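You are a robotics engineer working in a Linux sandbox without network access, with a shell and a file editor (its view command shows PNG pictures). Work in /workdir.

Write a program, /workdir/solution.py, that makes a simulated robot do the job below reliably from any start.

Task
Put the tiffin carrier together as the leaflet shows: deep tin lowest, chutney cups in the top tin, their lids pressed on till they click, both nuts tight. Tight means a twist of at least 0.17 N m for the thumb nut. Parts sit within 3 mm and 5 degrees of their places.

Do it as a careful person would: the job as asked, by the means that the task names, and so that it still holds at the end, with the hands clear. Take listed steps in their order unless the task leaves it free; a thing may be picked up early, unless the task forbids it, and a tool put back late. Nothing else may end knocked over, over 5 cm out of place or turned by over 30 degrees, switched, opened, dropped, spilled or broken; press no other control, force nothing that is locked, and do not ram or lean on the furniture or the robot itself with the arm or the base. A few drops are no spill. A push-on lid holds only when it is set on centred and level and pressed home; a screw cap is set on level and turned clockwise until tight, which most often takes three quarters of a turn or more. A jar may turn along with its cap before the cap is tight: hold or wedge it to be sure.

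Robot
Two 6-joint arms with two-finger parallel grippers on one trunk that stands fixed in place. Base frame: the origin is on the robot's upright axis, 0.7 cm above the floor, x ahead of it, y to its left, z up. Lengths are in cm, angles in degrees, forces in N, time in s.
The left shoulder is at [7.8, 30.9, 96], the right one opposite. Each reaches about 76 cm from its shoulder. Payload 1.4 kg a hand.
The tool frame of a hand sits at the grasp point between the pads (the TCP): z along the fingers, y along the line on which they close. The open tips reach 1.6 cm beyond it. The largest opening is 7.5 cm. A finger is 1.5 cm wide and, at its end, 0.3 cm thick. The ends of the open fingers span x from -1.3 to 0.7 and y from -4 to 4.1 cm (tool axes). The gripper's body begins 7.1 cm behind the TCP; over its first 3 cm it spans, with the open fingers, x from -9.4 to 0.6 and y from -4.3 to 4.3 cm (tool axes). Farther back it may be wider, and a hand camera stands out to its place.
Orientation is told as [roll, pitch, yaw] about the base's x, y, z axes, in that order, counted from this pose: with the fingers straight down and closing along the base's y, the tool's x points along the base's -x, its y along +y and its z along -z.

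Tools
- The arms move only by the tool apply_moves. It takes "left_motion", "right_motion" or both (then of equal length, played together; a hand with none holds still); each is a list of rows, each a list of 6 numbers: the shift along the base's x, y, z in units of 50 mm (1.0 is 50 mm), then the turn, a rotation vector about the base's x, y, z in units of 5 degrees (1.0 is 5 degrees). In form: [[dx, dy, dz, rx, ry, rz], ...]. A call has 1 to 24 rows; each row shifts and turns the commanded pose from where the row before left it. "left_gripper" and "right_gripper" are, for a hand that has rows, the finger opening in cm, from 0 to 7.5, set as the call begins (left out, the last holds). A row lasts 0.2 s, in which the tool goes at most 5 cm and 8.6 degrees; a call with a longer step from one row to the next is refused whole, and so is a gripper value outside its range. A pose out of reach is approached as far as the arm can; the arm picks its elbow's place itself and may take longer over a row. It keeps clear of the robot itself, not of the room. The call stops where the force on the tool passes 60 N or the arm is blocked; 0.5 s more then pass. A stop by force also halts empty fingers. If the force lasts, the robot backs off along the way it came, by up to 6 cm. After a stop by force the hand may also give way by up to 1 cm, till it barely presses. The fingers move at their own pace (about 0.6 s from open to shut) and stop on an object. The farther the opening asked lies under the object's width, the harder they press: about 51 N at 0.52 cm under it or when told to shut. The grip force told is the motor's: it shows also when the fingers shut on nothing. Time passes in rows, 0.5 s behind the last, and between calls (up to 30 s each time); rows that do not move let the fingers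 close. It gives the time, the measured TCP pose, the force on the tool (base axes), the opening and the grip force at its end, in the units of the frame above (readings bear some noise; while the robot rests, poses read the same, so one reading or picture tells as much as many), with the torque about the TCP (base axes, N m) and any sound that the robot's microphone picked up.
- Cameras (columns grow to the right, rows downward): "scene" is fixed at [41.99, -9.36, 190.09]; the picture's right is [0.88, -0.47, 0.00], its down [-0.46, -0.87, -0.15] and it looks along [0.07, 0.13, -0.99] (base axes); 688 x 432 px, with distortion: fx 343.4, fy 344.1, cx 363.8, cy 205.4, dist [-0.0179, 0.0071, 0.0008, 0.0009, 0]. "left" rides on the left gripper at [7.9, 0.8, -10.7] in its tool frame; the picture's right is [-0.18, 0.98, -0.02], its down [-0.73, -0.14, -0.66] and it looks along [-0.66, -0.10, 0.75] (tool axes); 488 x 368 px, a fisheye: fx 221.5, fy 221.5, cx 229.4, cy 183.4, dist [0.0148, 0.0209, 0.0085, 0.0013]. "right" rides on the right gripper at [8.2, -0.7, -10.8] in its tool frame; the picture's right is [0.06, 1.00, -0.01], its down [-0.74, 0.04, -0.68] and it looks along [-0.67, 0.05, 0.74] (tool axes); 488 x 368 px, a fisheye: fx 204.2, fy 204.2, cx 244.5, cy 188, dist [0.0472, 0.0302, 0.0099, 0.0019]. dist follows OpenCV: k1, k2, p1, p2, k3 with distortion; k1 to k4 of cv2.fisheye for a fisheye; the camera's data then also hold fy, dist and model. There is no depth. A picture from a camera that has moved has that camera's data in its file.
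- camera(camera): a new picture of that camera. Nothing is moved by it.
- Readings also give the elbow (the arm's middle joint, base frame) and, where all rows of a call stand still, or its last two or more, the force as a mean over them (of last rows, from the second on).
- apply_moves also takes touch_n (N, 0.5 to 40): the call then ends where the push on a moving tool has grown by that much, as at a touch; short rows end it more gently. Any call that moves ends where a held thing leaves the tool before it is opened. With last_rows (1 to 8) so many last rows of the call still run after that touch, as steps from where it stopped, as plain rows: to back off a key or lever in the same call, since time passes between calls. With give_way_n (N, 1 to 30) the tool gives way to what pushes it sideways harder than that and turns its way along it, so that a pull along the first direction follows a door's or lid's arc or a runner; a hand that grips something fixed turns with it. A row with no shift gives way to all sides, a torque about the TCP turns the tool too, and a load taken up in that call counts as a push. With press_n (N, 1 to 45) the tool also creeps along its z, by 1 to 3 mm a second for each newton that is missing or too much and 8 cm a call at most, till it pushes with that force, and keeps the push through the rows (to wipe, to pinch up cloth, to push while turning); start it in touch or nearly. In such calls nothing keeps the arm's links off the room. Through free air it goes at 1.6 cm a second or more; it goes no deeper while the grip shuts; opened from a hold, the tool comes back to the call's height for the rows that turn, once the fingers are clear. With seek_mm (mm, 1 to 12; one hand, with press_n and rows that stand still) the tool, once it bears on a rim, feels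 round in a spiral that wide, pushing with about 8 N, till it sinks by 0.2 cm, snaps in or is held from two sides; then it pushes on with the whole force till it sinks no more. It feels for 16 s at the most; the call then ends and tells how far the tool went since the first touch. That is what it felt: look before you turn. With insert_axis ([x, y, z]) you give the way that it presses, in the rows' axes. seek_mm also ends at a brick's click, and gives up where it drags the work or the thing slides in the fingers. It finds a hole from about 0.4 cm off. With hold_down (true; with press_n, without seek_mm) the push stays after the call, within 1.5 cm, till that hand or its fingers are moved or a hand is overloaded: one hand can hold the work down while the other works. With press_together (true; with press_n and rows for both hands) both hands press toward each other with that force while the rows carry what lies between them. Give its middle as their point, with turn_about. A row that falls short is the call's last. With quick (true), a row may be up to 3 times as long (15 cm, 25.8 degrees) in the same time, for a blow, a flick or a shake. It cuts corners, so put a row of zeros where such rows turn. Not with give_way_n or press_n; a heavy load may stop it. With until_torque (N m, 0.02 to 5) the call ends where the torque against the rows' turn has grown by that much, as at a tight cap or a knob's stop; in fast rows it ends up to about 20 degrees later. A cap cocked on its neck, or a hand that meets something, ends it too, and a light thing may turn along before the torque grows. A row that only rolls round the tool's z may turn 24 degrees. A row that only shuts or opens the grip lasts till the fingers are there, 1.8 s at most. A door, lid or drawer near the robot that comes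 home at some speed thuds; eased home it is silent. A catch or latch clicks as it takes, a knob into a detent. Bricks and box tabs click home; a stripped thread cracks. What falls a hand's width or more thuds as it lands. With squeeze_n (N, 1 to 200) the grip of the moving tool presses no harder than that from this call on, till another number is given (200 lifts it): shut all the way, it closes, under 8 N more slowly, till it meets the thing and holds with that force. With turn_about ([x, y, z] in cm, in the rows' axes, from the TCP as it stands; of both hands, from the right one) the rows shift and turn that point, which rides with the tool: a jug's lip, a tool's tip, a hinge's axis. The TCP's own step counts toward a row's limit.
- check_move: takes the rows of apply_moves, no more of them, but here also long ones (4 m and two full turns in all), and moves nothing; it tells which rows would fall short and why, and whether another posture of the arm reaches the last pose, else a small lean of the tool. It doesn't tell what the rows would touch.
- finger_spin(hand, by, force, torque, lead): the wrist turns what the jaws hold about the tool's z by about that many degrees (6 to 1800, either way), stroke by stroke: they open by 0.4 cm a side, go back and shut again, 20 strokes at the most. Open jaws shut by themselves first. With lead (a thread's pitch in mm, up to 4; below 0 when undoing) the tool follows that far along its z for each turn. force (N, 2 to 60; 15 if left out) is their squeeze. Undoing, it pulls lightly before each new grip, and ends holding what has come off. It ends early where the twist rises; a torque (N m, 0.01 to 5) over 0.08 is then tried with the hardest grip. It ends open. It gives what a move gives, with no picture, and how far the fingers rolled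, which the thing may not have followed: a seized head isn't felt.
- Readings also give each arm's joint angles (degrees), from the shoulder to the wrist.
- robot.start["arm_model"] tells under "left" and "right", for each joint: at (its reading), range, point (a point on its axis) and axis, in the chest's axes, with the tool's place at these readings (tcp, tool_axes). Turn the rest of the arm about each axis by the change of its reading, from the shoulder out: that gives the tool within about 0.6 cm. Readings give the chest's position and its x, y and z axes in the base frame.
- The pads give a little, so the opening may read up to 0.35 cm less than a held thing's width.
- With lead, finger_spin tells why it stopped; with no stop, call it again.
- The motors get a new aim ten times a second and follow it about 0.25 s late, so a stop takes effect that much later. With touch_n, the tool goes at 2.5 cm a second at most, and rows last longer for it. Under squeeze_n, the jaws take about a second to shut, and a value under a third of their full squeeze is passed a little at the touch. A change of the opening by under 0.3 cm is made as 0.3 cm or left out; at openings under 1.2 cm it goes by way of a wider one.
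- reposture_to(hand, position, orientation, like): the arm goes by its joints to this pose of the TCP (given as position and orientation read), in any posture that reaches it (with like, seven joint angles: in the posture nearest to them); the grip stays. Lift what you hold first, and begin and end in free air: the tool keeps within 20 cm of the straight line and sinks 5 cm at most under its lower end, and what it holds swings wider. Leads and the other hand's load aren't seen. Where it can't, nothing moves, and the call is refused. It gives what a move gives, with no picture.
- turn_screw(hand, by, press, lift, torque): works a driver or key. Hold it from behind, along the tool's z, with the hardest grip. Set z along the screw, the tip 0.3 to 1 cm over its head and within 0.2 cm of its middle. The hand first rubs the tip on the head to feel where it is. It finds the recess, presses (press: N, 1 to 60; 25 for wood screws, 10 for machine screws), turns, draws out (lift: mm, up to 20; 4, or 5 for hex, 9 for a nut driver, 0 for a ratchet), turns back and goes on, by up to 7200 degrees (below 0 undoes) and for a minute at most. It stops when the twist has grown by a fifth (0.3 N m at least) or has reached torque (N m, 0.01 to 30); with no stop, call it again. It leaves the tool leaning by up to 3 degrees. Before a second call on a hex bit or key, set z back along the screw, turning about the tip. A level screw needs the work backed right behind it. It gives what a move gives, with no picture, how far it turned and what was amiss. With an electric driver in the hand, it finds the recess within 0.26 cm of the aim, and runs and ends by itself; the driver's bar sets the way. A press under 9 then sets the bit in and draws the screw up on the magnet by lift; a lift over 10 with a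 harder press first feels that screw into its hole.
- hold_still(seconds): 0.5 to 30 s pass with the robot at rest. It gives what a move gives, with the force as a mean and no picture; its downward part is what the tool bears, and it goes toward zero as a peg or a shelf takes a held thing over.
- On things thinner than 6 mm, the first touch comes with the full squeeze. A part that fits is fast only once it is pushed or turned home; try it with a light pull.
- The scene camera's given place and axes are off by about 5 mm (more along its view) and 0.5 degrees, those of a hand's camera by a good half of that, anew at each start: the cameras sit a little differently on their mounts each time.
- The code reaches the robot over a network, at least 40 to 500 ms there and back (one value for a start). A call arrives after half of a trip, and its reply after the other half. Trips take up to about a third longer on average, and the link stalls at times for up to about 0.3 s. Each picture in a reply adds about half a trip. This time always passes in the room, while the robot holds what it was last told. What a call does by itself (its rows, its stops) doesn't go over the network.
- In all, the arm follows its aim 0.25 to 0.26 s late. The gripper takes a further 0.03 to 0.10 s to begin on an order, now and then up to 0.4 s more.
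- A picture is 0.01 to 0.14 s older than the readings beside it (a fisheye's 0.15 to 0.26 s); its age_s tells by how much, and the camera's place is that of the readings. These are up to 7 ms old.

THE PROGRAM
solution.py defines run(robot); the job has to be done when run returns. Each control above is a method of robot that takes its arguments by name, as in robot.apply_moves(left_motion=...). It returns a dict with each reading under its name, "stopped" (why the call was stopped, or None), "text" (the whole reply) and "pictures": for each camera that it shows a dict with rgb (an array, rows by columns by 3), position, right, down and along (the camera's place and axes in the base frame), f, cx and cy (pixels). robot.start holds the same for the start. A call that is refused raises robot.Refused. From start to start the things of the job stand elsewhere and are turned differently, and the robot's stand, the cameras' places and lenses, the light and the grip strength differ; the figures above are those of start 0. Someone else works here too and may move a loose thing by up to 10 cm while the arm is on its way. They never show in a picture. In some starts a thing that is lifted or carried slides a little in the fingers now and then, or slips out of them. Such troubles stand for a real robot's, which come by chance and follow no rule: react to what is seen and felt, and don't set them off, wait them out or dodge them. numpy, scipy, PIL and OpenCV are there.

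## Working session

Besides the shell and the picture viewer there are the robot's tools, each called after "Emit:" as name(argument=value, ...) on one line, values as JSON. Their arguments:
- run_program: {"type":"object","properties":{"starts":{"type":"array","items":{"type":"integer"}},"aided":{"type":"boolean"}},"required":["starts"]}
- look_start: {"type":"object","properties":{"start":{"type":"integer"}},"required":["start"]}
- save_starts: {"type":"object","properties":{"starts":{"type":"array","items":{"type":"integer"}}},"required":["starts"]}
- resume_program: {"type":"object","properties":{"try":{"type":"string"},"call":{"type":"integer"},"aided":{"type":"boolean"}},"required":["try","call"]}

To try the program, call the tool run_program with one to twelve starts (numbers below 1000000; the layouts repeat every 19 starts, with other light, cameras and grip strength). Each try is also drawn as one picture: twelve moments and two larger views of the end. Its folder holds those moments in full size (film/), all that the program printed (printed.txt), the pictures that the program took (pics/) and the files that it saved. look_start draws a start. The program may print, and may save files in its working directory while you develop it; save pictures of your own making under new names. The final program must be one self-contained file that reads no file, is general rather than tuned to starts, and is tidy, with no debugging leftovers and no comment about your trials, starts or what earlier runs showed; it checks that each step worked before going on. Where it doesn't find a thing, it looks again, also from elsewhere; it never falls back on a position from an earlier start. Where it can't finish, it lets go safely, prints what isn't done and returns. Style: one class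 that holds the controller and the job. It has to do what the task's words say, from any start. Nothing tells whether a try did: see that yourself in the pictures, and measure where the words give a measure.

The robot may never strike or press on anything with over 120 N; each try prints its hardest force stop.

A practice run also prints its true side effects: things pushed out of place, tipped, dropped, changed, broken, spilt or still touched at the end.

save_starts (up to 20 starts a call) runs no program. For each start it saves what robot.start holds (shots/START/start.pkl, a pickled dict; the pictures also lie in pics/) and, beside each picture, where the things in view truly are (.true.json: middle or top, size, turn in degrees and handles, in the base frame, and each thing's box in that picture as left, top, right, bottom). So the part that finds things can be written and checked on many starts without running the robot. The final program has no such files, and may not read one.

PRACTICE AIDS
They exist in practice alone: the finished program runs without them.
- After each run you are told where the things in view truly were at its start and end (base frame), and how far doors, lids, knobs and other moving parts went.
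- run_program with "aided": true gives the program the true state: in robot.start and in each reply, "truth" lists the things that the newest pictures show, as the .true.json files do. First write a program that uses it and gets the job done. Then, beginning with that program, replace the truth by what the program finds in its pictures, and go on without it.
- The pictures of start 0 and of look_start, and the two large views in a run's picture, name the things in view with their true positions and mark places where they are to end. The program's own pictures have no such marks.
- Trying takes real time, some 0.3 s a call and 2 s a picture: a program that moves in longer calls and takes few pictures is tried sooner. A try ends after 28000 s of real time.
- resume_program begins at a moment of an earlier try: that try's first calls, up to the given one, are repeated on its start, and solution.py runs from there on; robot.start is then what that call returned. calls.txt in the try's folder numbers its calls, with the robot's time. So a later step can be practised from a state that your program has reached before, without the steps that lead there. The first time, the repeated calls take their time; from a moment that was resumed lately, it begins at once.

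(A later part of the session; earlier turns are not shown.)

```bash
cd /workdir && cat src/g_survey.py src/i_press.py dev/tail.py dev/x17.py dev/build.sh
```

```text
    # ------------------------------------------------------------ finding the parts

    def mask_parts(self, view):
        """Marks where a picture shows neither the robot nor a part that is known."""
        to_camera, covered = inverse(self.locate_camera(view)[0]), np.zeros(view.lit.shape, np.uint8)
        for part in self.parts:
            frame = to_camera @ self.where(part)
            for piece in SKINS[part.kind]:
                cover(view, covered, carry(frame, self.scale * piece))
        view.bare = view.lit & np.isinf(view.depth) & (cv2.dilate(covered, np.ones((5, 5))) == 0)

    def lay_flat(self, view, z):
        """A picture laid onto a level plane, and for each cell how sharply and surely it shows there."""
        camera, slope = self.locate_camera(view)
        points = carry(inverse(camera), GRID + z * UP).astype(np.float32)
        pixels = project(view, points)
        sure = view.arm is None
        if view.arm and self.parts:
            frame, frame_slope = self.locate(self.parts[0])
            slope = adjoint(inverse(frame))[:2] @ (slope - frame_slope)
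            sure = 1 / (1 + np.trace(slope @ self.covariance @ slope.T) / 0.6 ** 2) ** 2
        seen = lookup(view.bare, pixels) & (points[..., 2] > 0)
        return sample(view.smooth, pixels), sure * seen * (view.focal[0] / norm(points)) ** 2

    def map_ground(self, views):
        """Tells the boards from the bare table by their redder colour, and finds the table's front edge."""
        offsets = (GRID - self.where(self.frame)[:3, 3]) * [1, 1, 0]
        middle, sums = norm((offsets - [4, 0, 0]) * [2, 1, 0]) < 38, 0
        for view in views:
            self.mask_parts(view)
            flat, weight = self.lay_flat(view, self.table + BOARD / 2)
            red = (flat[..., 0] - flat[..., 1]) / (flat[..., 0] + flat[..., 1] + 20)
            if np.count_nonzero(weight[middle]) > 0.3 * middle.sum():
                low, high = np.percentile(red[middle & (weight > 0)], [20, 93])
                sums = sums + np.dstack([weight * np.clip(4 * (red - low) / (high - low + 0.01) - 2, -1, 1), weight])
        sums = sums + 0.02 * cv2.GaussianBlur(sums, (0, 0), 10)
        self.wood = sums[..., 0] / (sums[..., 1] + 1e-4)
        bare = (cv2.dilate(self.wood, np.ones((3, 3))) < -0.5) & (norm(offsets) < 45)
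        patches = cv2.connectedComponents(bare.astype(np.uint8))[1]
        ways = heading(np.arange(-30, 30, 0.5))
        edges = np.percentile(offsets[patches == np.bincount(patches[bare]).argmax()][::5] @ ways.T, 0.3, axis=0)
        self.inland = offsets @ ways[edges.argmax()] - edges.max()

    def hints(self, part, views, count=8):
        """Places where the pictures hint at a part, the likeliest first."""
        shown = max((each for each in self.family(part) if each is part or each.kind in TINS + ('tiffin lid',)),
                    key=lambda each: self.where(each)[2, 3])
        edges, votes, weights, places = bundle(hallmark(shown.kind)), 0, 5, []
        edges.points *= self.scale
        height = edges.points[0, 2] + (shown is not part) * shown.local[2, 3]
        for view in views:
            self.mask_parts(view)
            flat, weight = self.lay_flat(view, self.table + BOARD / 2 + height)
            score = likeness(flat, edges, range(0, 180, 12) if part.kind == 'handle' else [0])
            if part.kind == 'handle':  # its bar is dark
                light = flat.sum(-1) + 1
                score = score * (1.1 - cv2.GaussianBlur(light, (0, 0), 1.5) / cv2.blur(light, (25, 25)))
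            votes, weights = votes + weight * cv2.dilate(score, np.ones((3, 3))), weights + weight
        score = cv2.GaussianBlur(votes / weights, (0, 0), 1) * (self.inland > -1)
        score *= np.min([norm((GRID - arm.foot)[..., :2]) for arm in self.arms], 0) < REACH
        for _ in range(count):
            place = GRID[np.unravel_index(score.argmax(), score.shape)]
            places.append(place + (self.table + BOARD / 2) * UP)
            score[norm(GRID - place) < 2 + RADIUS[part.kind] / 2] = 0
        return places

    def by_sharpness(self, views, place):
        """The pictures that show a place most sharply, and the other ones."""
        def sharpness(view):
            points = carry(inverse(self.locate_camera(view)[0]), place + 3 * heading(np.arange(0, 360, 45)))
            return np.mean(lookup(view.bare, project(view, points)) * view.focal[0] / norm(points))

        views = sorted(views, key=sharpness, reverse=True)
        count = 2 + sum(sharpness(view) > 0.6 * sharpness(views[0]) for view in views[2:4])
        return views[:count], views[count:]

    def colour(self, part, points, views):
        """The shares of red, green and blue at these points of a part."""
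        colours = [np.ones(3)]
        for view in views:
            frame = inverse(self.locate_camera(view)[0]) @ self.where(part)
            pixels = project(view, carry(frame, self.scale * points))
            seen = lookup(view.bare, pixels) & ~hidden(points, inverse(frame)[:3, 3] / self.scale, SOLIDS[part.kind])
            colours += list(lookup(view.smooth, pixels[seen]) + 8)
        return np.mean(colours / np.sum(colours, 1)[:, None], 0)

    def seats_greenness(self, tin, views):
        """How much greener a tin is where the rings for the cups should be than right across from there."""
        rings = np.vstack([arc(seat + SEAT.top * UP, (SEAT.inner + SEAT.outer) / 2, 0.3)[0] for seat in seat_places()])
        return (self.colour(tin, rings, views) - self.colour(tin, rings * [-1, -1, 1], views))[1]

    def oddness(self, part, views):
        """How much a part's place and colour speak against it: lids are orange, cups steel and nuts brass."""
        lowest = carry(self.where(part), self.scale * np.vstack(SKINS[part.kind]))[:, 2].min()
        leeway = 0.7 if self.frame in self.parts and part is not self.frame else 2.5
        red, green, blue = self.colour(part, arc(HEIGHT[part.kind] * UP, 0.6 * RADIUS[part.kind], 0.3)[0], views)
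        tint = {'cup lid': red - green - 0.07, 'cup': green - red + 0.07, 'nut': 2 * green - blue - red - 0.05}.get(part.kind, 0)
        if part.kind == 'top tin':
            tint = 12 * (self.seats_greenness(part, views) - 0.008)
        taken = any(norm(gap(self.where(part), self.where(other))[:3]) < 1.5
                    for other in self.parts if other.parent is None and other is not part)
        return taken + 2 * max(0, -tint) + 0.4 * max(0, abs(lowest - self.table - BOARD / 2) - leeway)

    def try_at(self, part, place, views):
        """Fits a part at a place, however it is turned or leans there, and rates the fit."""
        family, (sharp, blurred) = self.family(part), self.by_sharpness(views, place)
        if RADIUS[part.kind] > 5:
            guesses = [(level(place, yaw), spreads(1.0, 0.8, 0.15 if part is self.frame else 2, 9), 1)
                       for yaw in range(0, 360 if len(family) > 3 else 180, 20)]
        else:
            guesses = [(level(place), spreads(0.5, 0.5, lean, 0), 1 - lean / 250) for lean in (2, 12)]
            if part.kind == 'nut':
                guesses += [(pose(place + UP, turn(40 * DEG * heading(side))) @ pose(-UP), spreads(0.5, 0.5, 12, 0), 0.9)
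                            for side in range(0, 360, 45)]
        before, fits = self.snapshot(), []
        for frame, deviations, favour in guesses:
            self.put(part, None, frame, deviations)
            fits.append((favour * self.study(sharp, family, ROUGH)[0], part.local, deviations))
            self.restore(before)
        self.put(part, None, *max(fits, key=lambda each: each[0])[1:])
        if part.kind == 'top tin' and self.seats_greenness(part, sharp) < 0:
            part.local = part.local @ level([0, 0, 0], 180)
        share = self.study(sharp, family, ROUGH)[0]
        self.study(blurred, family, ROUGH)
        return share - self.oddness(part, sharp)

    def discover(self, part, views):
        """Looks in the pictures for a part whose place is not known."""
        places = self.hints(part, views)
        self.parts += self.family(part)
        before, best, best_rating = self.snapshot(), None, 0.4
        for place in places:
            self.restore(before)
            rating = self.try_at(part, place, views)
            if rating > best_rating:
                best, best_rating = self.snapshot(), rating
            if rating > 0.62:
                break
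        self.restore(best or before)
        if best is None:
            self.forget(part)
        else:
            self.table = self.where(self.frame)[2, 3] if self.frame in self.parts else self.where(part)[2, 3] - BOARD

    def discover_all(self, views):
        """Finds the frame, with the help of other large parts if need be, and then the rest."""
        for part in 2 * self.kit[:3]:
            if self.frame not in self.parts and part not in self.parts and part.parent is None:
                self.discover(part, views)
        if self.frame in self.parts:
            if not self.wood.any():
                self.map_ground(views)
            for part in self.kit:
                if part not in self.parts:
                    self.discover(part, views)
            self.study(views, self.parts)

    def overlook(self, arm, x, y, azimuth, tilt, height=24):
        tools = [self.within_reach(arm, hand_pose([x, y, self.table + height + rise], azimuth, tilt)) for rise in (0, 2, 4, 6)]
        obstacles = self.obstacles()
        self.travel(arm, max(tools, key=lambda tool: -1 if tool is None else self.clearance(carry(tool, self.body(arm)), obstacles)))
        return self.take_picture(arm)

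    def survey(self):
        """Looks over the whole table, from above and from several places of each hand, until every part is found."""
        before, known = self.snapshot(), self.parts
        for aside, height in ((0, 24), (5, 22), (-5, 22)):
            self.clear_hands()
            views = [self.take_picture()]
            for arm in self.arms:
                side = -arm.mirror
                views += [self.overlook(arm, x + aside, side * (y + aside), side * azimuth, tilt, height)
                          for x, y, azimuth, tilt in OUTLOOKS]
                self.park(arm)
            self.restore(before)
            self.parts = list(known)
            for view in views[1:]:
                self.fit_fingers(view)
            for part in known:
                if part.parent is None and not self.follow(part, views, SLID if part is self.frame else STIRRED[:2]):
                    self.forget(part)
            self.discover_all(views)
            for part in self.kit:
                if part not in self.parts and part.seat is not None and self.frame in self.parts:
                    self.put(part, self.frame, part.seat, STIRRED[1])  # it is not on the table, so look on the carrier
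                    self.parts.append(part)
            if len(self.parts) == len(self.kit):
                self.map_ground(views)
                return
        raise Trouble('not found: ' + ', '.join(part.kind for part in self.kit if part not in self.parts))

    def find_again(self, part, arm):
        """Looks for a part around the place where it was, and then everywhere."""
        place = self.where(part)[:3, 3]
        radial = bearing(place - arm.foot)
        self.set_fingers(arm, 7.5)
        views = [self.overlook(arm, *(place - 7 * heading(radial + 3 * aside))[:2], radial + aside, 20) for aside in (-20, 20)]
        self.park(arm)
        views.append(self.take_picture())
        self.forget(part)
        self.study(views, self.parts)
        self.discover_all(views)
        if part not in self.parts:
            self.survey()

    # ------------------------------------------------------------ pressing the cups' lids on

    def plan_press(self, lid):
        """The arm, and its tool's pose on the lid, that press hardest for a given lead of the command."""
        top, obstacles = carry(self.where(lid), self.scale * HEIGHT[lid.kind] * UP), self.obstacles([lid])
        best = Record(cost=math.inf)
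        for arm, aside, tilt in itertools.product(self.arms, range(-45, 46, 15), range(0, 55, 3)):
            tool = hand_pose(top, bearing(top - arm.foot) + aside, tilt)
            tool = tool @ pose([-min(FINGER_BACK, 0.1 + tilt / 15), 0, -FINGERTIP[2]])
            cost = 0.3 * self.ease(arm, tool, 0, obstacles, 3)
            if cost < best.cost:
                cost += strain(lead(arm, joint_angles(arm, tool)[0], -30 * UP, top)) * 8
                if cost < best.cost:
                    best = Record(cost=cost, arm=arm, tool=shifted(tool, -self.where(lid)[:3, 3]))
        if best.cost == math.inf:
            raise Trouble('no hand reaches a cup lid to press it')
        return best.arm, best.tool

    def press(self, lid):
        """Presses a lid with shut fingertips, ever harder, until it clicks or the arm can do no more."""
        arm, offset = self.plan_press(lid)

        def above(height):
            return shifted(offset, self.where(lid)[:3, 3] + height * UP)

        self.park(self.other(arm))
        self.set_fingers(arm, 0, squeeze_n=200)
        self.travel(arm, above(3))
        self.check_carrier(self.look([arm]))
        clicks, arm.way_back = self.clicks, 4 * UP
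        self.lower(arm, above(0.2), 0.25, [FINGERTIP], 0.15)
        base, angles, aims = arm.reading, arm.angles, []
        try:
            for force in np.arange(2.5, 48, 2.5):
                step = lead(arm, angles, -force * UP, carry(base, FINGERTIP))
                slid = norm((carry(arm.reading, FINGERTIP) - carry(base, FINGERTIP))[:2])
                if self.clicks > clicks or strain(step) > 1 or slid > 1.5:
                    break
                aims.append(advanced(base, step))
                self.send(arm, aims[-1:], 1.0)
            self.send(arm, aims[::-1] + [base], 2.5)
        except Trouble:  # the jolt of a stiff lid going home stops the arm
            self.relax(arm)
        lid.fast = self.clicks > clicks
        self.draw_back(arm)
        self.loosen(lid, spreads(0.05, 0.15, 1, 0))


# ================================================================= development only
import pickle, time, os, traceback
np.set_printoptions(precision=2, suppress=True, linewidth=170)
KIND = {'tiffin frame': 'frame', 'deep tiffin tin': 'deep tin', 'shallow tiffin tin': 'shallow tin', 'top tiffin tin': 'top tin',
        'tiffin lid': 'tiffin lid', 'tiffin handle': 'handle', 'chutney cup': 'cup', 'cup lid': 'cup lid', 'thumb nut': 'nut'}


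class Proxy:
    def __init__(s, robot):
        s._r = robot; s.start = robot.start; s.Refused = getattr(robot, 'Refused', Exception); s.log = [('start', {}, robot.start)]; s.truth = robot.start.get('truth')

    def __getattr__(s, name):
        def call(**kw):
            rep = getattr(s._r, name)(**kw)
            s.log.append((name, kw, {**rep, 'pictures': {c: {**p, 'rgb': None} for c, p in rep.get('pictures', {}).items()}}))
            odd = [l for l in rep['text'].split('\n') if not l.startswith(('left', 'right', 'chest', 'time_s', 'truth', 'stops so far'))] if name != 'camera' else []
            if odd or rep.get('stopped'): print('[%d]  !!' % (len(s.log) - 1), rep.get('stopped'), ' | '.join(odd)[:400])
            if 'truth' in rep: s.truth = rep['truth']
            return rep
        return call


def overlay(self, view, sc=2):
    im = cv2.resize(view.rgb, None, fx=sc, fy=sc, interpolation=cv2.INTER_CUBIC)
    for k, f in getattr(view, 'fits', {}).items():
        if not f: continue
        for p, a in zip(f.pixels, f.agreement):
            c = tuple(np.round((p + .5) * sc - .5).astype(int).tolist())
            cv2.circle(im, c, 1, (0, 0, 255) if a > .4 else (255, 0, 0), -1)
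        c = np.round(f.pixels.mean(0) * sc).astype(int).tolist()
        cv2.putText(im, '%.2f/%d' % (f.share, f.surprise), tuple(c), 0, .45, (255, 0, 255), 1)
    e = cv2.morphologyEx(np.isfinite(view.depth).astype(np.uint8), cv2.MORPH_GRADIENT, np.ones((2, 2)))
    im[cv2.resize(e, None, fx=sc, fy=sc, interpolation=cv2.INTER_NEAREST) > 0] = (255, 255, 0)
    return im


class Dev(TiffinAssembler):
    save_overlays = True; stage = None

    def say(self, *a):
        print('[%d]' % (len(self.robot.log) - 1), *a)

    def take_picture(self, arm=None):
        v = TiffinAssembler.take_picture(self, arm); v.i = len(self.robot.log) - 1; v.fits = {}
        self.flush(); self.pending = getattr(self, 'pending', []) + [v]
        return v

    def flush(self, keep=3):
        p = getattr(self, 'pending', [])
        while len(p) > keep:
            v = p.pop(0)
            if self.save_overlays: cv2.imwrite('ov_%04d.jpg' % v.i, overlay(self, v)[..., ::-1], [1, 85])

    def match(self, view, part):
        f = TiffinAssembler.match(self, view, part)
        if hasattr(view, 'fits'):
            o = view.fits.get(part.key)
            if not o or (f and f.share > o.share): view.fits[part.key] = f
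        return f

    def study(self, views, parts, *a):
        r = TiffinAssembler.study(self, views, parts, *a); self.shares = getattr(self, 'shares', []) + ['%.2f/%d' % r]
        return r

    def follow(self, part, views, slacks):
        self.shares = []; a = self.where(part); r = TiffinAssembler.follow(self, part, views, slacks); e = gap(a, self.where(part))
        self.say('    follow', part.kind, *self.shares, 'moved', e[:3], (e[3:] / DEG).round(1), '' if r else 'HIDDEN' if r is None else 'FAILED')
        return r

    def checkpoint(self, name):
        self.send(self.left, [], rest=1)
        for a in self.arms: a.surfaces = {}
        state = {k: v for k, v in vars(self).items() if k not in ('robot', 'pending', 'count', 'last')}
        pickle.dump(state, open('cp_%s.pkl' % name, 'wb')); self.say('CHECKPOINT', name)

    def lower(self, arm, touch, depth, spots, within, **k):
        n = len(self.robot.log); r = TiffinAssembler.lower(self, arm, touch, depth, spots, within, **k)
        self.say('    lower %.2f of %.2f in %d calls' % (r, depth, len(self.robot.log) - n), 'miss', (carry(self.where(arm), spots) - carry(touch, spots))[:, :2].ravel(), 'lag', gap(arm.aim, arm.reading)[:3])
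        return r

    def seat_error(self, part):
        r = TiffinAssembler.seat_error(self, part); self.say('  seat error', part.kind, np.array(r), 'z/s %.2f' % ((inverse(self.where(self.frame)) @ self.where(part))[2, 3] / self.scale)); self.report([part, self.frame]); return r

    def shake(self, arm, strokes):
        a = self.where(arm.load); TiffinAssembler.shake(self, arm, strokes); self.say('    shake', gap(a, self.where(arm.load))[:3])

    def find_lugs(self, part, views):
        a = part.local; TiffinAssembler.find_lugs(self, part, views)
        if a is not part.local: self.say('LUGS', part.kind, gap(a, part.local)[5] / DEG)

    def hold_carrier(self, arm, screens):
        TiffinAssembler.hold_carrier(self, arm, screens); self.say('  held', arm.name, 'tilt %.0f z %.1f' % (180 - slant(self.where(arm)), self.where(arm)[2, 3] - self.table)); self.report([self.frame])

    def plan_stroke(self, arm, nut, screens):
        r = TiffinAssembler.plan_stroke(self, arm, nut, screens); self.say('  plan stroke', 3 * len(r) - 3, 'tilt %.0f' % (180 - slant(r[0]))); return r

    def set_fingers(self, arm, opening, *a, **k):
        TiffinAssembler.set_fingers(self, arm, opening, *a, **k)
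        if opening == 0: self.say('  shut', arm.width, arm.grip)

    def choose_grasp(self, part, *a, **k):
        t = time.time(); p = TiffinAssembler.choose_grasp(self, part, *a, **k)
        self.say('plan', part.kind, part.key, p and '%s cost %.1f tilt %d' % (p.arm.name, p.cost, 180 - slant(p.grasp.tool)), '%.1fs' % (time.time() - t)); return p

    def from_truth(self):
        for t in self.robot.truth:
            if t['name'] not in KIND: continue
            k = KIND[t['name']]
            z = t['centre'][2] - HEIGHT[k] / 2
            small = k in ('cup', 'cup lid', 'nut')
            p = [p for p in self.kit if p.kind == k and p not in self.parts][0]; self.parts.append(p); self.put(p, None, level([*t['centre'][:2], z], t['yaw']), spreads(.3, .3, 5 if small or t['tilt'] else .15 if k == 'frame' else 1, 0 if small else 2))

    def find_again(self, part, arm):
        self.say('FIND AGAIN', part.kind); TiffinAssembler.find_again(self, part, arm); self.report([part])

    def discover(self, part, views):
        TiffinAssembler.discover(self, part, views); self.say('  discover', part.kind, part in self.parts and self.where(part)[:3, 3])

    def twist(self, arm, centre):
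        t = TiffinAssembler.twist(self, arm, centre); self.tw = getattr(self, 'tw', []) + [t]; return t

    def feel_stroke(self, arm, nut, *a):
        self.tw = []; r = TiffinAssembler.feel_stroke(self, arm, nut, *a); self.say('  stroke %.2f' % nut.turned, r, np.array(self.tw), 'w', arm.width); return r

    def attempt(self, step):
        self.count = getattr(self, 'count', 0) + 1
        if self.stage is not None and self.count <= int(self.stage): return True
        if self.count > getattr(self, 'last', 99): return True
        self.say('STEP', self.count, getattr(step, 'func', step).__name__, [getattr(a, 'name', a) for a in getattr(step, 'args', ())], 't=%.0f' % [e[2]['time_s'] for e in self.robot.log if 'time_s' in e[2]][-1])
        r = TiffinAssembler.attempt(self, step)
        if r: self.checkpoint('%02d' % self.count)
        return r

    def find(self, kind):
        return [p for p in self.parts if p.kind == kind]

    def report(self, parts=None):
        for p in (parts or self.parts) if self.robot.truth else ():
            T = self.where(p); c = carry(T, [0, 0, HEIGHT[p.kind] * self.scale / 2])
            ts = [t for t in self.robot.truth if KIND.get(t['name']) == p.kind]
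            if not ts: continue
            t = min(ts, key=lambda t: norm(c - t['centre']))
            self.say('%-11s' % p.kind, 'true', t['centre'], t['yaw'], t['tilt'], 'err', c - t['centre'], 'yaw %.1f tilt %.1f' % (wrapped(bearing(T[:3, 0]) - t['yaw'], 180), slant(T)))


def main(robot, body):
    """prints go to out.txt, only a short tail is shown"""
    import io, contextlib
    r = Proxy(robot); buf = io.StringIO(); t = time.time()
    with contextlib.redirect_stdout(buf):
        if robot.start['time_s'] > 1:
            import glob
            def off(f): return sum(norm(a.reading[:3, 3] - r.start[a.name + '_position']) for a in pickle.load(open(f, 'rb'))['arms'])
            f = min(sorted(glob.glob('/workdir/runs/*/cp_*.pkl'))[-400:], key=off)
            d = Dev.__new__(Dev); vars(d).update(pickle.load(open(f, 'rb'))); d.robot = r; d.stage = f.split('cp_')[1][:-4]; d.say('resumed', f, off(f))
            for a in d.arms: d.read_arm(a, r.start)
        else: d = Dev(r)
        try: body(d)
        except Exception: traceback.print_exc(file=buf)
        d.flush(0); d.say('real %.0f s, cpu %.0f s' % (time.time() - t, time.process_time()))
    open('out.txt', 'w').write(buf.getvalue()); print(buf.getvalue()[-150:])
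    pickle.dump(r.log, open('log.pkl', 'wb'))


def run(robot):
    main(robot, lambda d: d.assemble())
#!/bin/bash
# usage: build.sh [experiment file]  -> solution.py ; lib.py is always the dev library
cd /workdir
cat src/[a-y]_*.py dev/tail.py > dev/lib.py
if [ -n "$1" ]; then cat dev/lib.py "$1" > solution.py; else cat src/[a-z]_*.py > solution.py; fi
```

```bash
cd /workdir && cat src/c_vision.py src/d_estimate.py
```

```text
# ---------------------------------------------------------------- pictures

def open_view(picture):
    """A picture with its lens, and the maps that the outline fits work on."""
    rgb = np.asarray(picture['rgb'])
    view = Record(rgb=rgb, fisheye=picture.get('model') == 'fisheye', dist=picture['dist'],
                  focal=np.array([picture['f'], picture['fy']]), centre=np.array([picture['cx'], picture['cy']]),
                  smooth=cv2.GaussianBlur(rgb.astype(np.float32), (0, 0), 0.7))
    axes = np.array([picture['right'], picture['down'], picture['along']]).T
    view.given = pose(picture['position'], Rotation.from_matrix(axes).as_matrix())
    unlit = cv2.morphologyEx((rgb.max(2) < 6).astype(np.uint8), cv2.MORPH_OPEN, np.ones((5, 5)))
    glare = cv2.erode((rgb.min(2) > 240).astype(np.uint8), np.ones((7, 7)))
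    view.lit = cv2.dilate(unlit, np.ones((7, 7))) + glare == 0
    view.lit[:3] = view.lit[-3:] = view.lit[:, :3] = view.lit[:, -3:] = False
    across, down = (cv2.Sobel(view.smooth, cv2.CV_32F, *order) / 8 for order in ((1, 0), (0, 1)))
    slopes = np.stack([norm(across * math.cos(a) + down * math.sin(a)) for a in np.arange(8) * math.pi / 8])
    slopes = slopes / (slopes.max(0) + 6)
    view.slopes = np.stack([cv2.GaussianBlur(layer, (0, 0), 1.0) for layer in slopes ** 3 - np.mean(slopes ** 3, 0)])
    return view


def project(view, points):
    """Pixels of points given in the camera's axes."""
    k = view.dist
    if view.fisheye:
        radius = np.hypot(points[..., 0], points[..., 1]) + 1e-9
        angle = np.arctan2(radius, points[..., 2]).clip(0, 1.6)
        square = angle ** 2
        scale = angle * (1 + square * (k[0] + square * (k[1] + square * (k[2] + square * k[3])))) / radius
        return points[..., :2] * scale[..., None] * view.focal + view.centre
    x, y = (np.clip(points[..., axis] / np.maximum(points[..., 2], 1e-3), -3, 3) for axis in (0, 1))
    square = x * x + y * y
    scale = 1 + square * (k[0] + square * (k[1] + square * k[4]))
    return np.stack([x * scale + 2 * k[2] * x * y + k[3] * (square + 2 * x * x),
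                     y * scale + 2 * k[3] * x * y + k[2] * (square + 2 * y * y)], -1) * view.focal + view.centre


def lookup(layer, pixels):
    index = np.rint(pixels).astype(int)
    return layer[index[..., 1].clip(0, layer.shape[0] - 1), index[..., 0].clip(0, layer.shape[1] - 1)]


def sample(image, pixels):
    pixels = pixels.astype(np.float32)
    return cv2.remap(image, pixels[..., 0], pixels[..., 1], cv2.INTER_LINEAR, borderMode=cv2.BORDER_REPLICATE)


def cover(view, mask, points):
    """Marks the hull of these points, given in the camera's axes."""
    points = points[points[:, 2] > -0.1 * norm(points)]
    if len(points) > 2:
        cv2.fillConvexPoly(mask, cv2.convexHull(np.rint(project(view, points)).astype(np.int32)), 1)


def bundle(edges):
    """Edges as arrays over all their points. The ends are the points out at the rods, which tell a part's yaw."""
    points, tangents, signs, trust = zip(*edges)
    curves = np.repeat(np.arange(len(edges)), [len(curve) for curve in points])
    points = np.vstack(points)
    return Record(points=points, tangents=np.vstack(tangents), curves=curves, signs=np.array(signs)[curves],
                  trust=np.array(trust)[curves], ends=norm(points[:, :2]) > 6.05)


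def subset(edges, keep):
    return Record(**{name: values[keep] for name, values in vars(edges).items()})


def trace(view, frame, scale, edges):
    """Pixels and normals of an outline, and how the pixels move with the part's twist and size."""
    points = carry(frame, scale * edges.points)
    pixels = project(view, points)
    by_shift = np.stack([project(view, points + 0.01 * axis) - pixels for axis in frame[:3, :3].T], -1) / 0.01
    lever = edges.points[:, None]
    motion = np.concatenate([by_shift, np.cross(scale * lever, by_shift), np.sum(by_shift * lever, -1)[..., None]], -1)
    return pixels, unit(np.einsum('nij,nj->ni', by_shift, edges.tangents))[:, ::-1] * [1, -1], motion


def nearest_edges(view, pixels, normals, signs, reach):
    """For each outline point, how far along its normal the picture has an edge, and how clear that is."""
    steps = np.arange(-reach - 1, reach + 1.01, 0.5)
    across = pixels[:, None] + steps[:, None] * normals[:, None]
    along = normals[:, None, ::-1] * [1, -1]
    before, middle, after = (sample(view.smooth, across + side * along) for side in (-1, 0, 1))
    profile = (before + middle + after) / 3
    rise = (profile[:, 3:-1] - profile[:, 1:-3]) / 1.7
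    slope = norm(rise) * np.where(rise.sum(-1) * signs[:, None] >= 0, 1, 0.35)
    peaks = np.zeros_like(slope)
    peaks[:, 1:-1] = slope[:, 1:-1] * (slope[:, 1:-1] >= slope[:, :-2]) * (slope[:, 1:-1] > slope[:, 2:])
    peaks *= peaks > 0.55 * norm(after - before)[:, 2:-2]
    steps = steps[2:-2]
    best = np.argmax(np.sqrt(peaks) * np.exp(-(steps / reach) ** 2), 1).clip(1, len(steps) - 2)
    rows = np.arange(len(best))
    left, top, right = (slope[rows, best + side] for side in (-1, 0, 1))
    offset = steps[best] + 0.5 * np.clip(0.5 * (left - right) / np.minimum(left - 2 * top + right, -1e-6), -1, 1)
    return offset, np.clip((peaks[rows, best] - 3) / 9, 0, 1) * lookup(view.clear, pixels)


def probes(view, pixels, normals, motion, edges, count):
    """Some points of a traced outline, chosen by how far its edges are trusted, with the map to look them up in."""
    weights = np.cumsum(edges.trust * (1 + 2 * edges.ends))
    some = np.searchsorted(weights, np.linspace(0.004, 0.996, min(len(pixels), count)) * weights[-1])
    layers = np.rint(np.arctan2(normals[some, 1], normals[some, 0]) / (math.pi / 8)).astype(int) % 8
    return Record(slopes=view.slopes, clear=view.clear, pixels=pixels[some], motion=motion[some], layers=layers)


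def edge_hits(probed, changes):
    """For each change of pose and size, how well an outline's probes lie on edges."""
    moved = probed.pixels + (changes @ probed.motion.reshape(-1, 7).T[:changes.shape[1]]).reshape(len(changes), -1, 2)
    x, y = (np.rint(moved[..., axis]).astype(int).clip(0, probed.clear.shape[1 - axis] - 1) for axis in (0, 1))
    return np.sum(probed.slopes[probed.layers, y, x] * probed.clear[y, x], 1)


def search(outlines, prior):
    """The change of pose and size, among those the prior allows, that puts the outlines' probes on the most edges."""
    def score(changes):
        return sum(edge_hits(each, changes) for each in outlines) / len(motion)

    values, vectors = np.linalg.eigh(prior)
    root = vectors * np.sqrt(values.clip(0))
    motion = np.vstack([each.motion for each in outlines]) @ root
    sizes, axes = np.linalg.eigh(np.einsum('nij,nik->jk', motion, motion) / len(motion))
    sizes = np.sqrt(sizes.clip(1e-9))
    if sizes.max() < 1.2:
        return np.zeros(len(prior))
    random, guesses = np.random.default_rng(0), np.zeros((1, len(prior)))
    spread = 1.3 * (sizes > 0.5)
    for count, width in ((int(np.clip(40 * sizes[-1] * sizes[-2], 1000, 8000)), 2.0), (2000, 1.0), (1000, 0.5), (500, 0)):
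        guesses = np.resize(guesses, (count, len(prior))) + spread * random.normal(size=(count, len(prior))) @ axes.T
        guesses = guesses[np.argsort(0.002 * np.sum(guesses ** 2, 1) - score(guesses @ root.T))[:count // 100]]
        spread = np.minimum(0.5, width / sizes) * (sizes > 0.5)
    return root @ guesses[0]


def fit(view, frame, scale, visible, prior):
    """Fits an outline to the picture. `visible` gives the edges to be seen after a change; `prior` is the
    covariance of the part's twist against the camera and of its size. Returns the change found, the
    picture's information on it, and the share of the outline that the picture bears out."""
    change, moved = np.zeros(7), math.inf
    for searches in range(3):
        edges = visible(change)
        if len(edges.points) < 12:
            return None
        if moved > 6 and searches < 2:
            pixels, normals, motion = trace(view, frame @ nudge(change), scale + change[6], edges)
            better = search([probes(view, pixels - motion @ change, normals, motion, edges, 120)], prior)
            change, moved = better, norm(motion @ (better - change)).mean()
        else:
            break
    member = np.eye(edges.curves.max() + 1)[edges.curves]
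    # A whole edge may seem displaced by glare or by an error of the model.
    slack = 0.3 ** 2 + (0.025 * view.focal[0] / norm(frame[:3, 3])) ** 2
    used = np.ones(len(member))
    for reach in (3.5, 2.5, 2.0, 2.0):
        pixels, normals, motion = trace(view, frame @ nudge(change), scale + change[6], edges)
        offset, clarity = nearest_edges(view, pixels, normals, edges.signs, reach)
        slope = np.einsum('ni,nij->nj', normals, motion)
        target, miss = offset + slope @ change, offset
        for width in np.linspace(reach, reach / 3, 4):
            weight = used * clarity / (1 + (miss / width) ** 2) ** 2 / 0.6 ** 2
            weighted = slope.T * weight
            shared, total = weighted @ member, weight @ member + 1 / slack
            information = weighted @ slope - shared / total @ shared.T
            evidence = weighted @ target - shared / total @ (weight * target @ member)
            change = prior @ np.linalg.solve(np.eye(7) + information @ prior, evidence)
            miss = target - slope @ change
            miss -= 0.5 * member @ (weight * miss @ member / total)
        agreement = clarity * np.exp(-0.5 * (miss / 0.8) ** 2)
        if reach == 2.0:
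            used = (agreement @ member / (member.sum(0) + 1) > 0.22)[edges.curves]
            used &= ~edges.ends | (agreement @ edges.ends > 0.35 * edges.ends.sum())
    weights = edges.trust * (1 + edges.ends)
    return Record(change=change, information=information, evidence=evidence, weight=weights.sum(),
                  share=agreement @ weights / weights.sum(), pixels=pixels, agreement=agreement, edges=edges,
                  surprise=change @ np.linalg.solve(np.eye(7) + information @ prior, evidence))


def spreads(across, up, lean, yaw):
    """Standard deviations of a twist, from cm and degrees."""
    return np.array([across, across, up, lean * DEG, lean * DEG, yaw * DEG])


DRIFT = spreads(0.05, 0.05, 0.12, 0.1)
# How far a part may have moved since it was last seen, from little to much.
SLID = [spreads(0.03, 0, 0, 0.2), spreads(0.3, 0, 0, 2.5), spreads(1.2, 0, 0, 8)]
PLAY = spreads(0.06, 0.04, 0.2, 0.4)  # of the parts on the carrier
STIRRED = [spreads(0.03, 0.03, 0.3, 0.2), spreads(0.2, 0.2, 2, 2), spreads(0.6, 0.6, 7, 6)]
TUMBLED = STIRRED + [spreads(0.6, 0.6, 16, 10)]
# Until it is known what a picture shows, no single fit is trusted more than this.
ROUGH = np.diag(np.r_[spreads(0.2, 0.3, 2.5, 2), 0.02] ** 2)

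WORK_LEVEL = 74.0  # where the search for the table top begins
BOARD = 0.8  # thickness of the boards on the table
REACH = 76.0
HANDY = np.array([43.0, -5.0, 0.0])  # where the carrier is best worked on
# Where the left hand looks at the table from: x, y, azimuth and tilt. The right hand mirrors it.
OUTLOOKS = ((35, 42, 20, 5), (50, 44, 15, 20), (56, 26, -5, 20), (49, 6, -25, 15), (38, 12, -15, 5))
CELL = 0.25
GRID = np.stack(np.meshgrid(np.arange(18, 86, CELL), np.arange(-68, 72, CELL), 0, indexing='ij'), -1)[:, :, 0]


def on_grid(layer, points):
    return lookup(layer, ((points - GRID[0, 0]) / CELL)[..., 1::-1])


def likeness(flat, edges, yaws):
    """For each cell of a picture laid flat, how well level edges fit around it, at the best of the yaws."""
    along_y, along_x = (cv2.Sobel(flat, cv2.CV_32F, *order) / 8 for order in ((1, 0), (0, 1)))
    field = np.sum((along_x + 1j * along_y) ** 2, -1) / (np.sum(along_x ** 2 + along_y ** 2, -1) + 80)
    half, scores = int(norm(edges.points[:, :2]).max() / CELL) + 3, []
    for yaw in yaws:
        rotation, kernel = turn(UP * yaw * DEG), np.zeros((2 * half + 1, 2 * half + 1), np.complex64)
        cells = np.rint(edges.points @ rotation.T / CELL).astype(int) + half
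        np.add.at(kernel, (cells[:, 0], cells[:, 1]), -(edges.tangents @ rotation.T @ [1, 1j, 0]) ** 2 / len(cells))
        scores.append(sum(cv2.filter2D(part(field).astype(np.float32), -1, part(kernel)) for part in (np.real, np.imag)))
    return np.max(scores, 0)


class Trouble(Exception):
    """A step went wrong."""


class TiffinAssembler:
    """The robot's controller, its knowledge of the table, and the job."""

    def __init__(self, robot):
        self.robot = robot
        self.mean, self.covariance = np.zeros(0), np.zeros((0, 0))
        self.size = self.unknowns([0.03])
        self.scene_error = self.unknowns(spreads(0.5, 0.8, 0.5, 0.5))
        self.left, self.right = self.arms = [self.make_arm(name, robot.start) for name in ('left', 'right')]
        self.kit = [Record(key=key, kind=kind, parent=None, local=np.eye(4), ids=self.unknowns(np.zeros(6)),
                           seat=None, askew=False, fast=False, turned=0.0) for key, kind in enumerate(KIT)]
        self.parts = []  # those of the kit whose place is known
        self.frame = self.kit[0]
        self.rested = True
        self.clicks = 0
        self.table = WORK_LEVEL
        self.wood = np.zeros(GRID.shape[:2])  # 1 on a board, -1 on the bare table
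        self.inland = np.full(GRID.shape[:2], 9.0)  # how far each cell is from the table's edge

    def make_arm(self, name, start):
        model, chest = start['arm_model'][name], np.array(start['chest position'])
        turning = [0, 1, 3, 4, 5, 6]
        arm = Record(name=name, kind='arm', turning=turning, load=None, opening=start[name + '_width'],
                     at=np.array(model['at'])[turning], limits=np.array(model['range'])[turning],
                     points=np.array(model['point'])[turning] + chest, axes=unit(np.array(model['axis'])[turning]),
                     tool_at=pose(model['tcp'] + chest, Rotation.from_matrix(np.transpose(model['tool_axes'])).as_matrix()),
                     joint_error=self.unknowns(ERROR_SPREADS), foot_error=self.unknowns(spreads(0.9, 0.4, 0.5, 0.5)),
                     tool_error=self.unknowns(spreads(0.1, 0.1, 0.25, 0.25)), drift=self.unknowns(DRIFT),
                     mount_error=self.unknowns(spreads(0.2, 0.25, 0.3, 0.3)))
        measure_links(arm)
        arm.angles = arm.at
        self.read_arm(arm, start)
        arm.aim, arm.astray, arm.way_back = arm.reading, False, None
        arm.mount = inverse(arm.reading) @ open_view(start['pictures'][name]).given
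        arm.surfaces = {}
        return arm

    def other(self, arm):
        return self.right if arm is self.left else self.left

    # ------------------------------------------------------------ the estimate

    def unknowns(self, deviations):
        known = len(self.mean)
        ids = known + np.arange(len(deviations))
        self.mean = np.pad(self.mean, (0, len(ids)))
        self.covariance = np.pad(self.covariance, (0, len(ids)))
        self.covariance[ids, ids] = np.square(deviations)
        return ids

    @property
    def scale(self):
        return 1 + self.mean[self.size[0]]

    def true_tool(self, arm, angles, reading):
        """Where the tool truly is at these readings, and how its twist depends on the unknowns."""
        nominal, points, axes = forward(arm, angles)
        terms = error_terms(angles, nominal, points, axes)
        bent = forward(arm, angles + terms @ self.mean[arm.joint_error])[0]
        foot = pose(arm.shoulder)
        tool = (foot @ nudge(self.mean[arm.foot_error]) @ inverse(foot) @ bent @ inverse(nominal) @ reading
                @ nudge(self.mean[arm.tool_error] + self.mean[arm.drift]))
        slope = np.zeros((6, len(self.mean)))
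        slope[:, arm.joint_error] = np.vstack([np.cross(points, axes).T, axes.T]) @ terms * DEG
        slope[:, arm.foot_error] = adjoint(foot)
        slope[:, arm.tool_error] = slope[:, arm.drift] = adjoint(tool)
        return tool, slope

    def locate(self, thing):
        """The pose of an arm's tool or of a part, and how its twist depends on the unknowns."""
        if thing is None:
            return np.eye(4), np.zeros((6, len(self.mean)))
        if thing.kind == 'arm':
            return self.true_tool(thing, thing.angles, thing.reading)
        frame, slope = self.locate(thing.parent)
        frame = frame @ thing.local
        slope[:, thing.ids] = adjoint(frame)
        return frame, slope

    def where(self, thing):
        if thing is None or thing.kind == 'arm':
            return self.locate(thing)[0]
        return self.where(thing.parent) @ thing.local

    def locate_camera(self, view):
        if view.arm is None:
            frame, slope, ids = view.given, np.zeros((6, len(self.mean))), self.scene_error
        else:
            frame, slope = self.true_tool(view.arm, view.angles, view.reading)
            frame, ids = frame @ view.arm.mount, view.arm.mount_error
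        frame = frame @ nudge(self.mean[ids])
        slope[:, ids] = adjoint(frame)
        return frame, slope

    def doubt(self, part, against=None):
        """The covariance of a part's twist, in its own axes, against another thing."""
        frame, slope = self.locate(part)
        slope = adjoint(inverse(frame)) @ (slope - self.locate(against)[1])
        return slope @ self.covariance @ slope.T

    def family(self, part):
        """A part and all that rides on it."""
        return [each for each in self.kit if each is part or each.parent is part]

    def forget(self, part):
        self.parts = [each for each in self.parts if each not in self.family(part)]
        self.attach(part, None)

    def put(self, part, parent, local, deviations):
        """Forgets what was known of a part's pose and starts from this one."""
        part.parent, part.local = parent, local
        self.covariance[part.ids] = 0
        self.covariance[:, part.ids] = 0
        self.loosen(part, deviations)

    def loosen(self, part, deviations, pivot=np.eye(4)):
        """Allows for a part having moved, by a twist about a pivot that is given in its own axes."""
        ways = adjoint(pivot) * deviations
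        self.covariance[np.ix_(part.ids, part.ids)] += ways @ ways.T

    def attach(self, part, parent):
        """From now on the part rides with this parent."""
        (frame, slope), (holder, holder_slope) = self.locate(part), self.locate(parent)
        change = np.eye(len(self.mean))
        change[part.ids] = adjoint(inverse(frame)) @ (slope - holder_slope)
        self.covariance = change @ self.covariance @ change.T
        part.parent, part.local = parent, inverse(holder) @ frame

    def snapshot(self):
        return self.mean.copy(), self.covariance.copy(), [part.local for part in self.kit]

    def restore(self, snapshot):
        self.mean, self.covariance = snapshot[0].copy(), snapshot[1].copy()
        for part, local in zip(self.kit, snapshot[2]):
            part.local = local

    def absorb(self, slope, noise, information, evidence):
        """Takes in evidence on the quantities slope @ unknowns + noise."""
        link = self.covariance @ slope.T
        gain = link @ np.linalg.inv(np.eye(len(slope)) + information @ (slope @ link + noise))
        self.mean = self.mean + gain @ evidence
        covariance = self.covariance - gain @ information @ link.T
        self.covariance = (covariance + covariance.T) / 2
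        for part in self.parts:
            part.local = part.local @ nudge(self.mean[part.ids])
            self.mean[part.ids] = 0

    def assume(self, part, against, wanted, deviations):
        """Takes in that a part has this pose against another thing, within the deviations."""
        (frame, slope), (holder, holder_slope) = self.locate(part), self.locate(against)
        off = inverse(frame) @ holder @ wanted
        information = np.diag(1 / np.square(deviations))
        self.absorb(adjoint(inverse(frame)) @ (slope - holder_slope), 0, information,
                    information @ np.r_[off[:3, 3], turn_vector(off[:3, :3])])

    # ------------------------------------------------------------ looking

    def take_picture(self, arm=None):
        """A picture from an arm's camera or from the scene camera, with the robot's own depth in it."""
        if not self.rested:
            self.send(self.left, [], rest=1)
        name = arm.name if arm else 'scene'
        view = open_view(self.robot.camera(camera=name)['pictures'][name])
        view.arm = arm
        if arm:
            arm.reading = view.given @ inverse(arm.mount)
            view.angles, view.reading = arm.angles, arm.reading
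        self.mask_robot(view)
        return view

    def mask_robot(self, view):
        to_camera = inverse(self.locate_camera(view)[0])
        view.depth = np.full(view.lit.shape, np.inf)
        for arm in self.arms:
            blocks = [carry(self.where(arm), block_surface(block, 2.0)) for block in hand_blocks(arm.width, arm.mount)]
            if arm is view.arm:
                blocks = blocks[:-2]
            else:
                joints = forward(arm, arm.angles)[1]
                corners = 4.2 * np.array(list(itertools.product((1, -1), repeat=3)))
                blocks += [np.vstack([joints[a] + corners, joints[b] + corners]) for a, b in ((1, 2), (2, 3), (3, 4))]
            for block in blocks:
                points, mask = carry(to_camera, block), np.zeros(view.lit.shape, np.uint8)
                cover(view, mask, points)
                mask = cv2.dilate(mask, np.ones((5, 5))) > 0
                view.depth[mask] = np.minimum(view.depth[mask], norm(points).min())

    def fit_fingers(self, view):
        """Finds how the camera sits on the hand."""
        (tool, slope), (camera, camera_slope) = self.locate(view.arm), self.locate_camera(view)
        frame = inverse(camera) @ tool
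        slope = np.vstack([adjoint(inverse(tool)) @ (slope - camera_slope), np.zeros(len(self.mean))])
        edges = bundle(finger_outline(view.arm.width, inverse(frame)[:3, 3]))
        noise = np.diag(np.r_[spreads(0.04, 0.04, 0.1, 0.1), 0] ** 2)
        view.clear = view.lit
        found = fit(view, frame, 1.0, lambda _: edges, slope @ self.covariance @ slope.T + noise)
        if found.share > 0.45:
            self.absorb(slope, noise, found.information, found.evidence)

    def visible_edges(self, view, part, change=np.zeros(6)):
        """The edges of a part that nothing hides in a picture, after a change of its pose."""
        camera, place = self.locate_camera(view)[0], self.where(part) @ nudge(change)
        frame = inverse(camera) @ place
        eye = inverse(frame)[:3, 3] / self.scale
        view.clear = view.lit & (view.depth > norm(frame[:3, 3]) + 2)
        edges = bundle(outline(part.kind, eye, np.clip(3 * norm(eye) / view.focal[0], 0.15, 0.6)))
        edges = subset(edges, lookup(view.clear, project(view, carry(frame, self.scale * edges.points))))
        # The edges of a cup's ring and of its lid are easily taken for its own.
        ringed = part.kind == 'cup' and part.parent is self.frame
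        points, keep = carry(place, self.scale * edges.points), edges.points[:, 2] >= 0.6 * ringed
        for other in self.parts:
            to_other = inverse(self.where(other))
            eye = carry(to_other, camera[:3, 3])
            if norm(eye) < norm(frame[:3, 3]) + 20:
                tubes = SOLIDS[other.kind] + (ringed and other.kind == 'cup lid') * np.array([0, 0, 0, 0.4, -0.3, 0])
                keep &= ~hidden(carry(to_other, points) / self.scale, eye / self.scale, tubes)
        return subset(edges, keep)

    def match(self, view, part):
        """Fits a part's outline in a picture, without changing the estimate."""
        (frame, slope), (camera, camera_slope) = self.locate(part), self.locate_camera(view)
        slope = np.vstack([adjoint(inverse(frame)) @ (slope - camera_slope), np.eye(len(self.mean))[self.size]])
        frame = inverse(camera) @ frame
        distance, yaw = norm(frame[:3, 3]), 0.05
        if part.kind in LUGGED:  # from low down, a lug tells its place poorly
            yaw = 0.25 * distance / max(1.5, inverse(frame)[2, 3] - MARKS[part.kind][0, 2])
        noise = np.diag(np.r_[spreads(0.001 * distance, 0.001 * distance, 0.1, yaw), 0.003] ** 2)
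        found = fit(view, frame, self.scale, partial(self.visible_edges, view, part), slope @ self.covariance @ slope.T + noise)
        if found:
            found.slope, found.noise = slope, noise
        return found

    def seek(self, part, views, slack):
        """Moves a part, within the slack, to where its outline meets the most edges in all the pictures at once."""
        ways = np.diag(slack)
        if part.parent in self.arms:  # it mostly slides along the pads, or swings about the line between them
            ways = np.hstack([adjoint(inverse(part.local) @ pose(UP)) * slack * [1, 0.2, 1, 0.2, 1, 0.3], ways[:, 5:] / 2])
        for share in (1.0, 0.1):
            outlines = []
            for view in views:
                edges, frame = self.visible_edges(view, part), inverse(self.locate_camera(view)[0]) @ self.where(part)
                if len(edges.points) > 12:
                    outlines.append(probes(view, *trace(view, frame, self.scale, edges), edges, 80))
            if outlines:
                part.local = part.local @ nudge(search(outlines, np.pad(share * ways @ ways.T, (0, 1))))

    def find_lugs(self, part, views):
        """Turns a round part about its axis if its lugs show much better elsewhere."""
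        yaws = np.arange(-95, 85).reshape(-1, 10)
        hits, counts = np.zeros(yaws.shape), np.full(yaws.shape, 30)
        for view, row in itertools.product(views, range(len(yaws))):
            changes = np.outer(yaws[row], spreads(0, 0, 0, 1))
            edges = self.visible_edges(view, part, changes[5])
            edges = subset(edges, edges.ends)
            if len(edges.points) > 5:
                frame = inverse(self.locate_camera(view)[0]) @ self.where(part) @ nudge(changes[5])
                hits[row] += edge_hits(probes(view, *trace(view, frame, self.scale, edges), edges, 200), changes - changes[5])
                counts[row] += len(edges.points)
        scores = hits / counts
        if scores.max() > max(0.03, scores[abs(yaws) < 3].max()) + 0.06:
            part.local = part.local @ level([0, 0, 0], yaws.flat[scores.argmax()])
            self.loosen(part, spreads(0.05, 0.05, 0.3, 2))
            self.study(views, [part])

    def study(self, views, parts, distrust=0):
        """Improves the estimate by the parts' outlines. Tells what share of them the pictures bore out,
        and how much of them there was to be seen."""
        borne, weight = 0.0, 10.0
        for view in views:
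            eye = self.locate_camera(view)[0][:3, 3]
            for part in sorted(parts, key=lambda part: norm(self.where(part)[:3, 3] - eye) / RADIUS[part.kind]):
                found = self.match(view, part)
                if found:
                    if found.weight > 15 and found.share > 0.32 and found.surprise < 30:
                        self.absorb(found.slope, found.noise + distrust, found.information, found.evidence)
                    borne += found.weight * found.share / (1 + (found.surprise / 35) ** 2)
                    weight += found.weight
        return borne / weight, weight - 10

    def follow(self, part, views, slacks):
        """Finds a part that may have moved, with all that rides on it. The least of the slacks that explains
        the pictures counts. Returns whether it was found, or None if it is out of sight."""
        before = best = self.snapshot()
        best_share, best_rank = 0.0, None
        for rank, slack in enumerate(slacks):
            self.restore(before)
            if rank > 1:
                self.seek(part, views, slack)
            self.loosen(part, slacks[min(rank, 1)])
            share, weight = self.study(views, self.family(part))
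            if weight < 20 and rank == 0:
                return None
            if share > max(0.26, 1.03 * best_share + 5 / (weight + 1)):
                best, best_share, best_rank = self.snapshot(), share, rank
            if best_share > (0.64 if rank else 0.72) or rank == 1 and best_rank == 0 and best_share > 0.5:
                break
        self.restore(best)
        if best_share and part.kind in LUGGED:
            self.find_lugs(part, views)
        return best_share > 0

    def look(self, arms, but=None):
        """Pictures from the arms' cameras, tied in by the parts that lie on the table."""
        views = [self.take_picture(arm) for arm in arms]
        self.study(views, [part for part in self.parts if part.parent is None and part not in (self.frame, but)])
        return views
```

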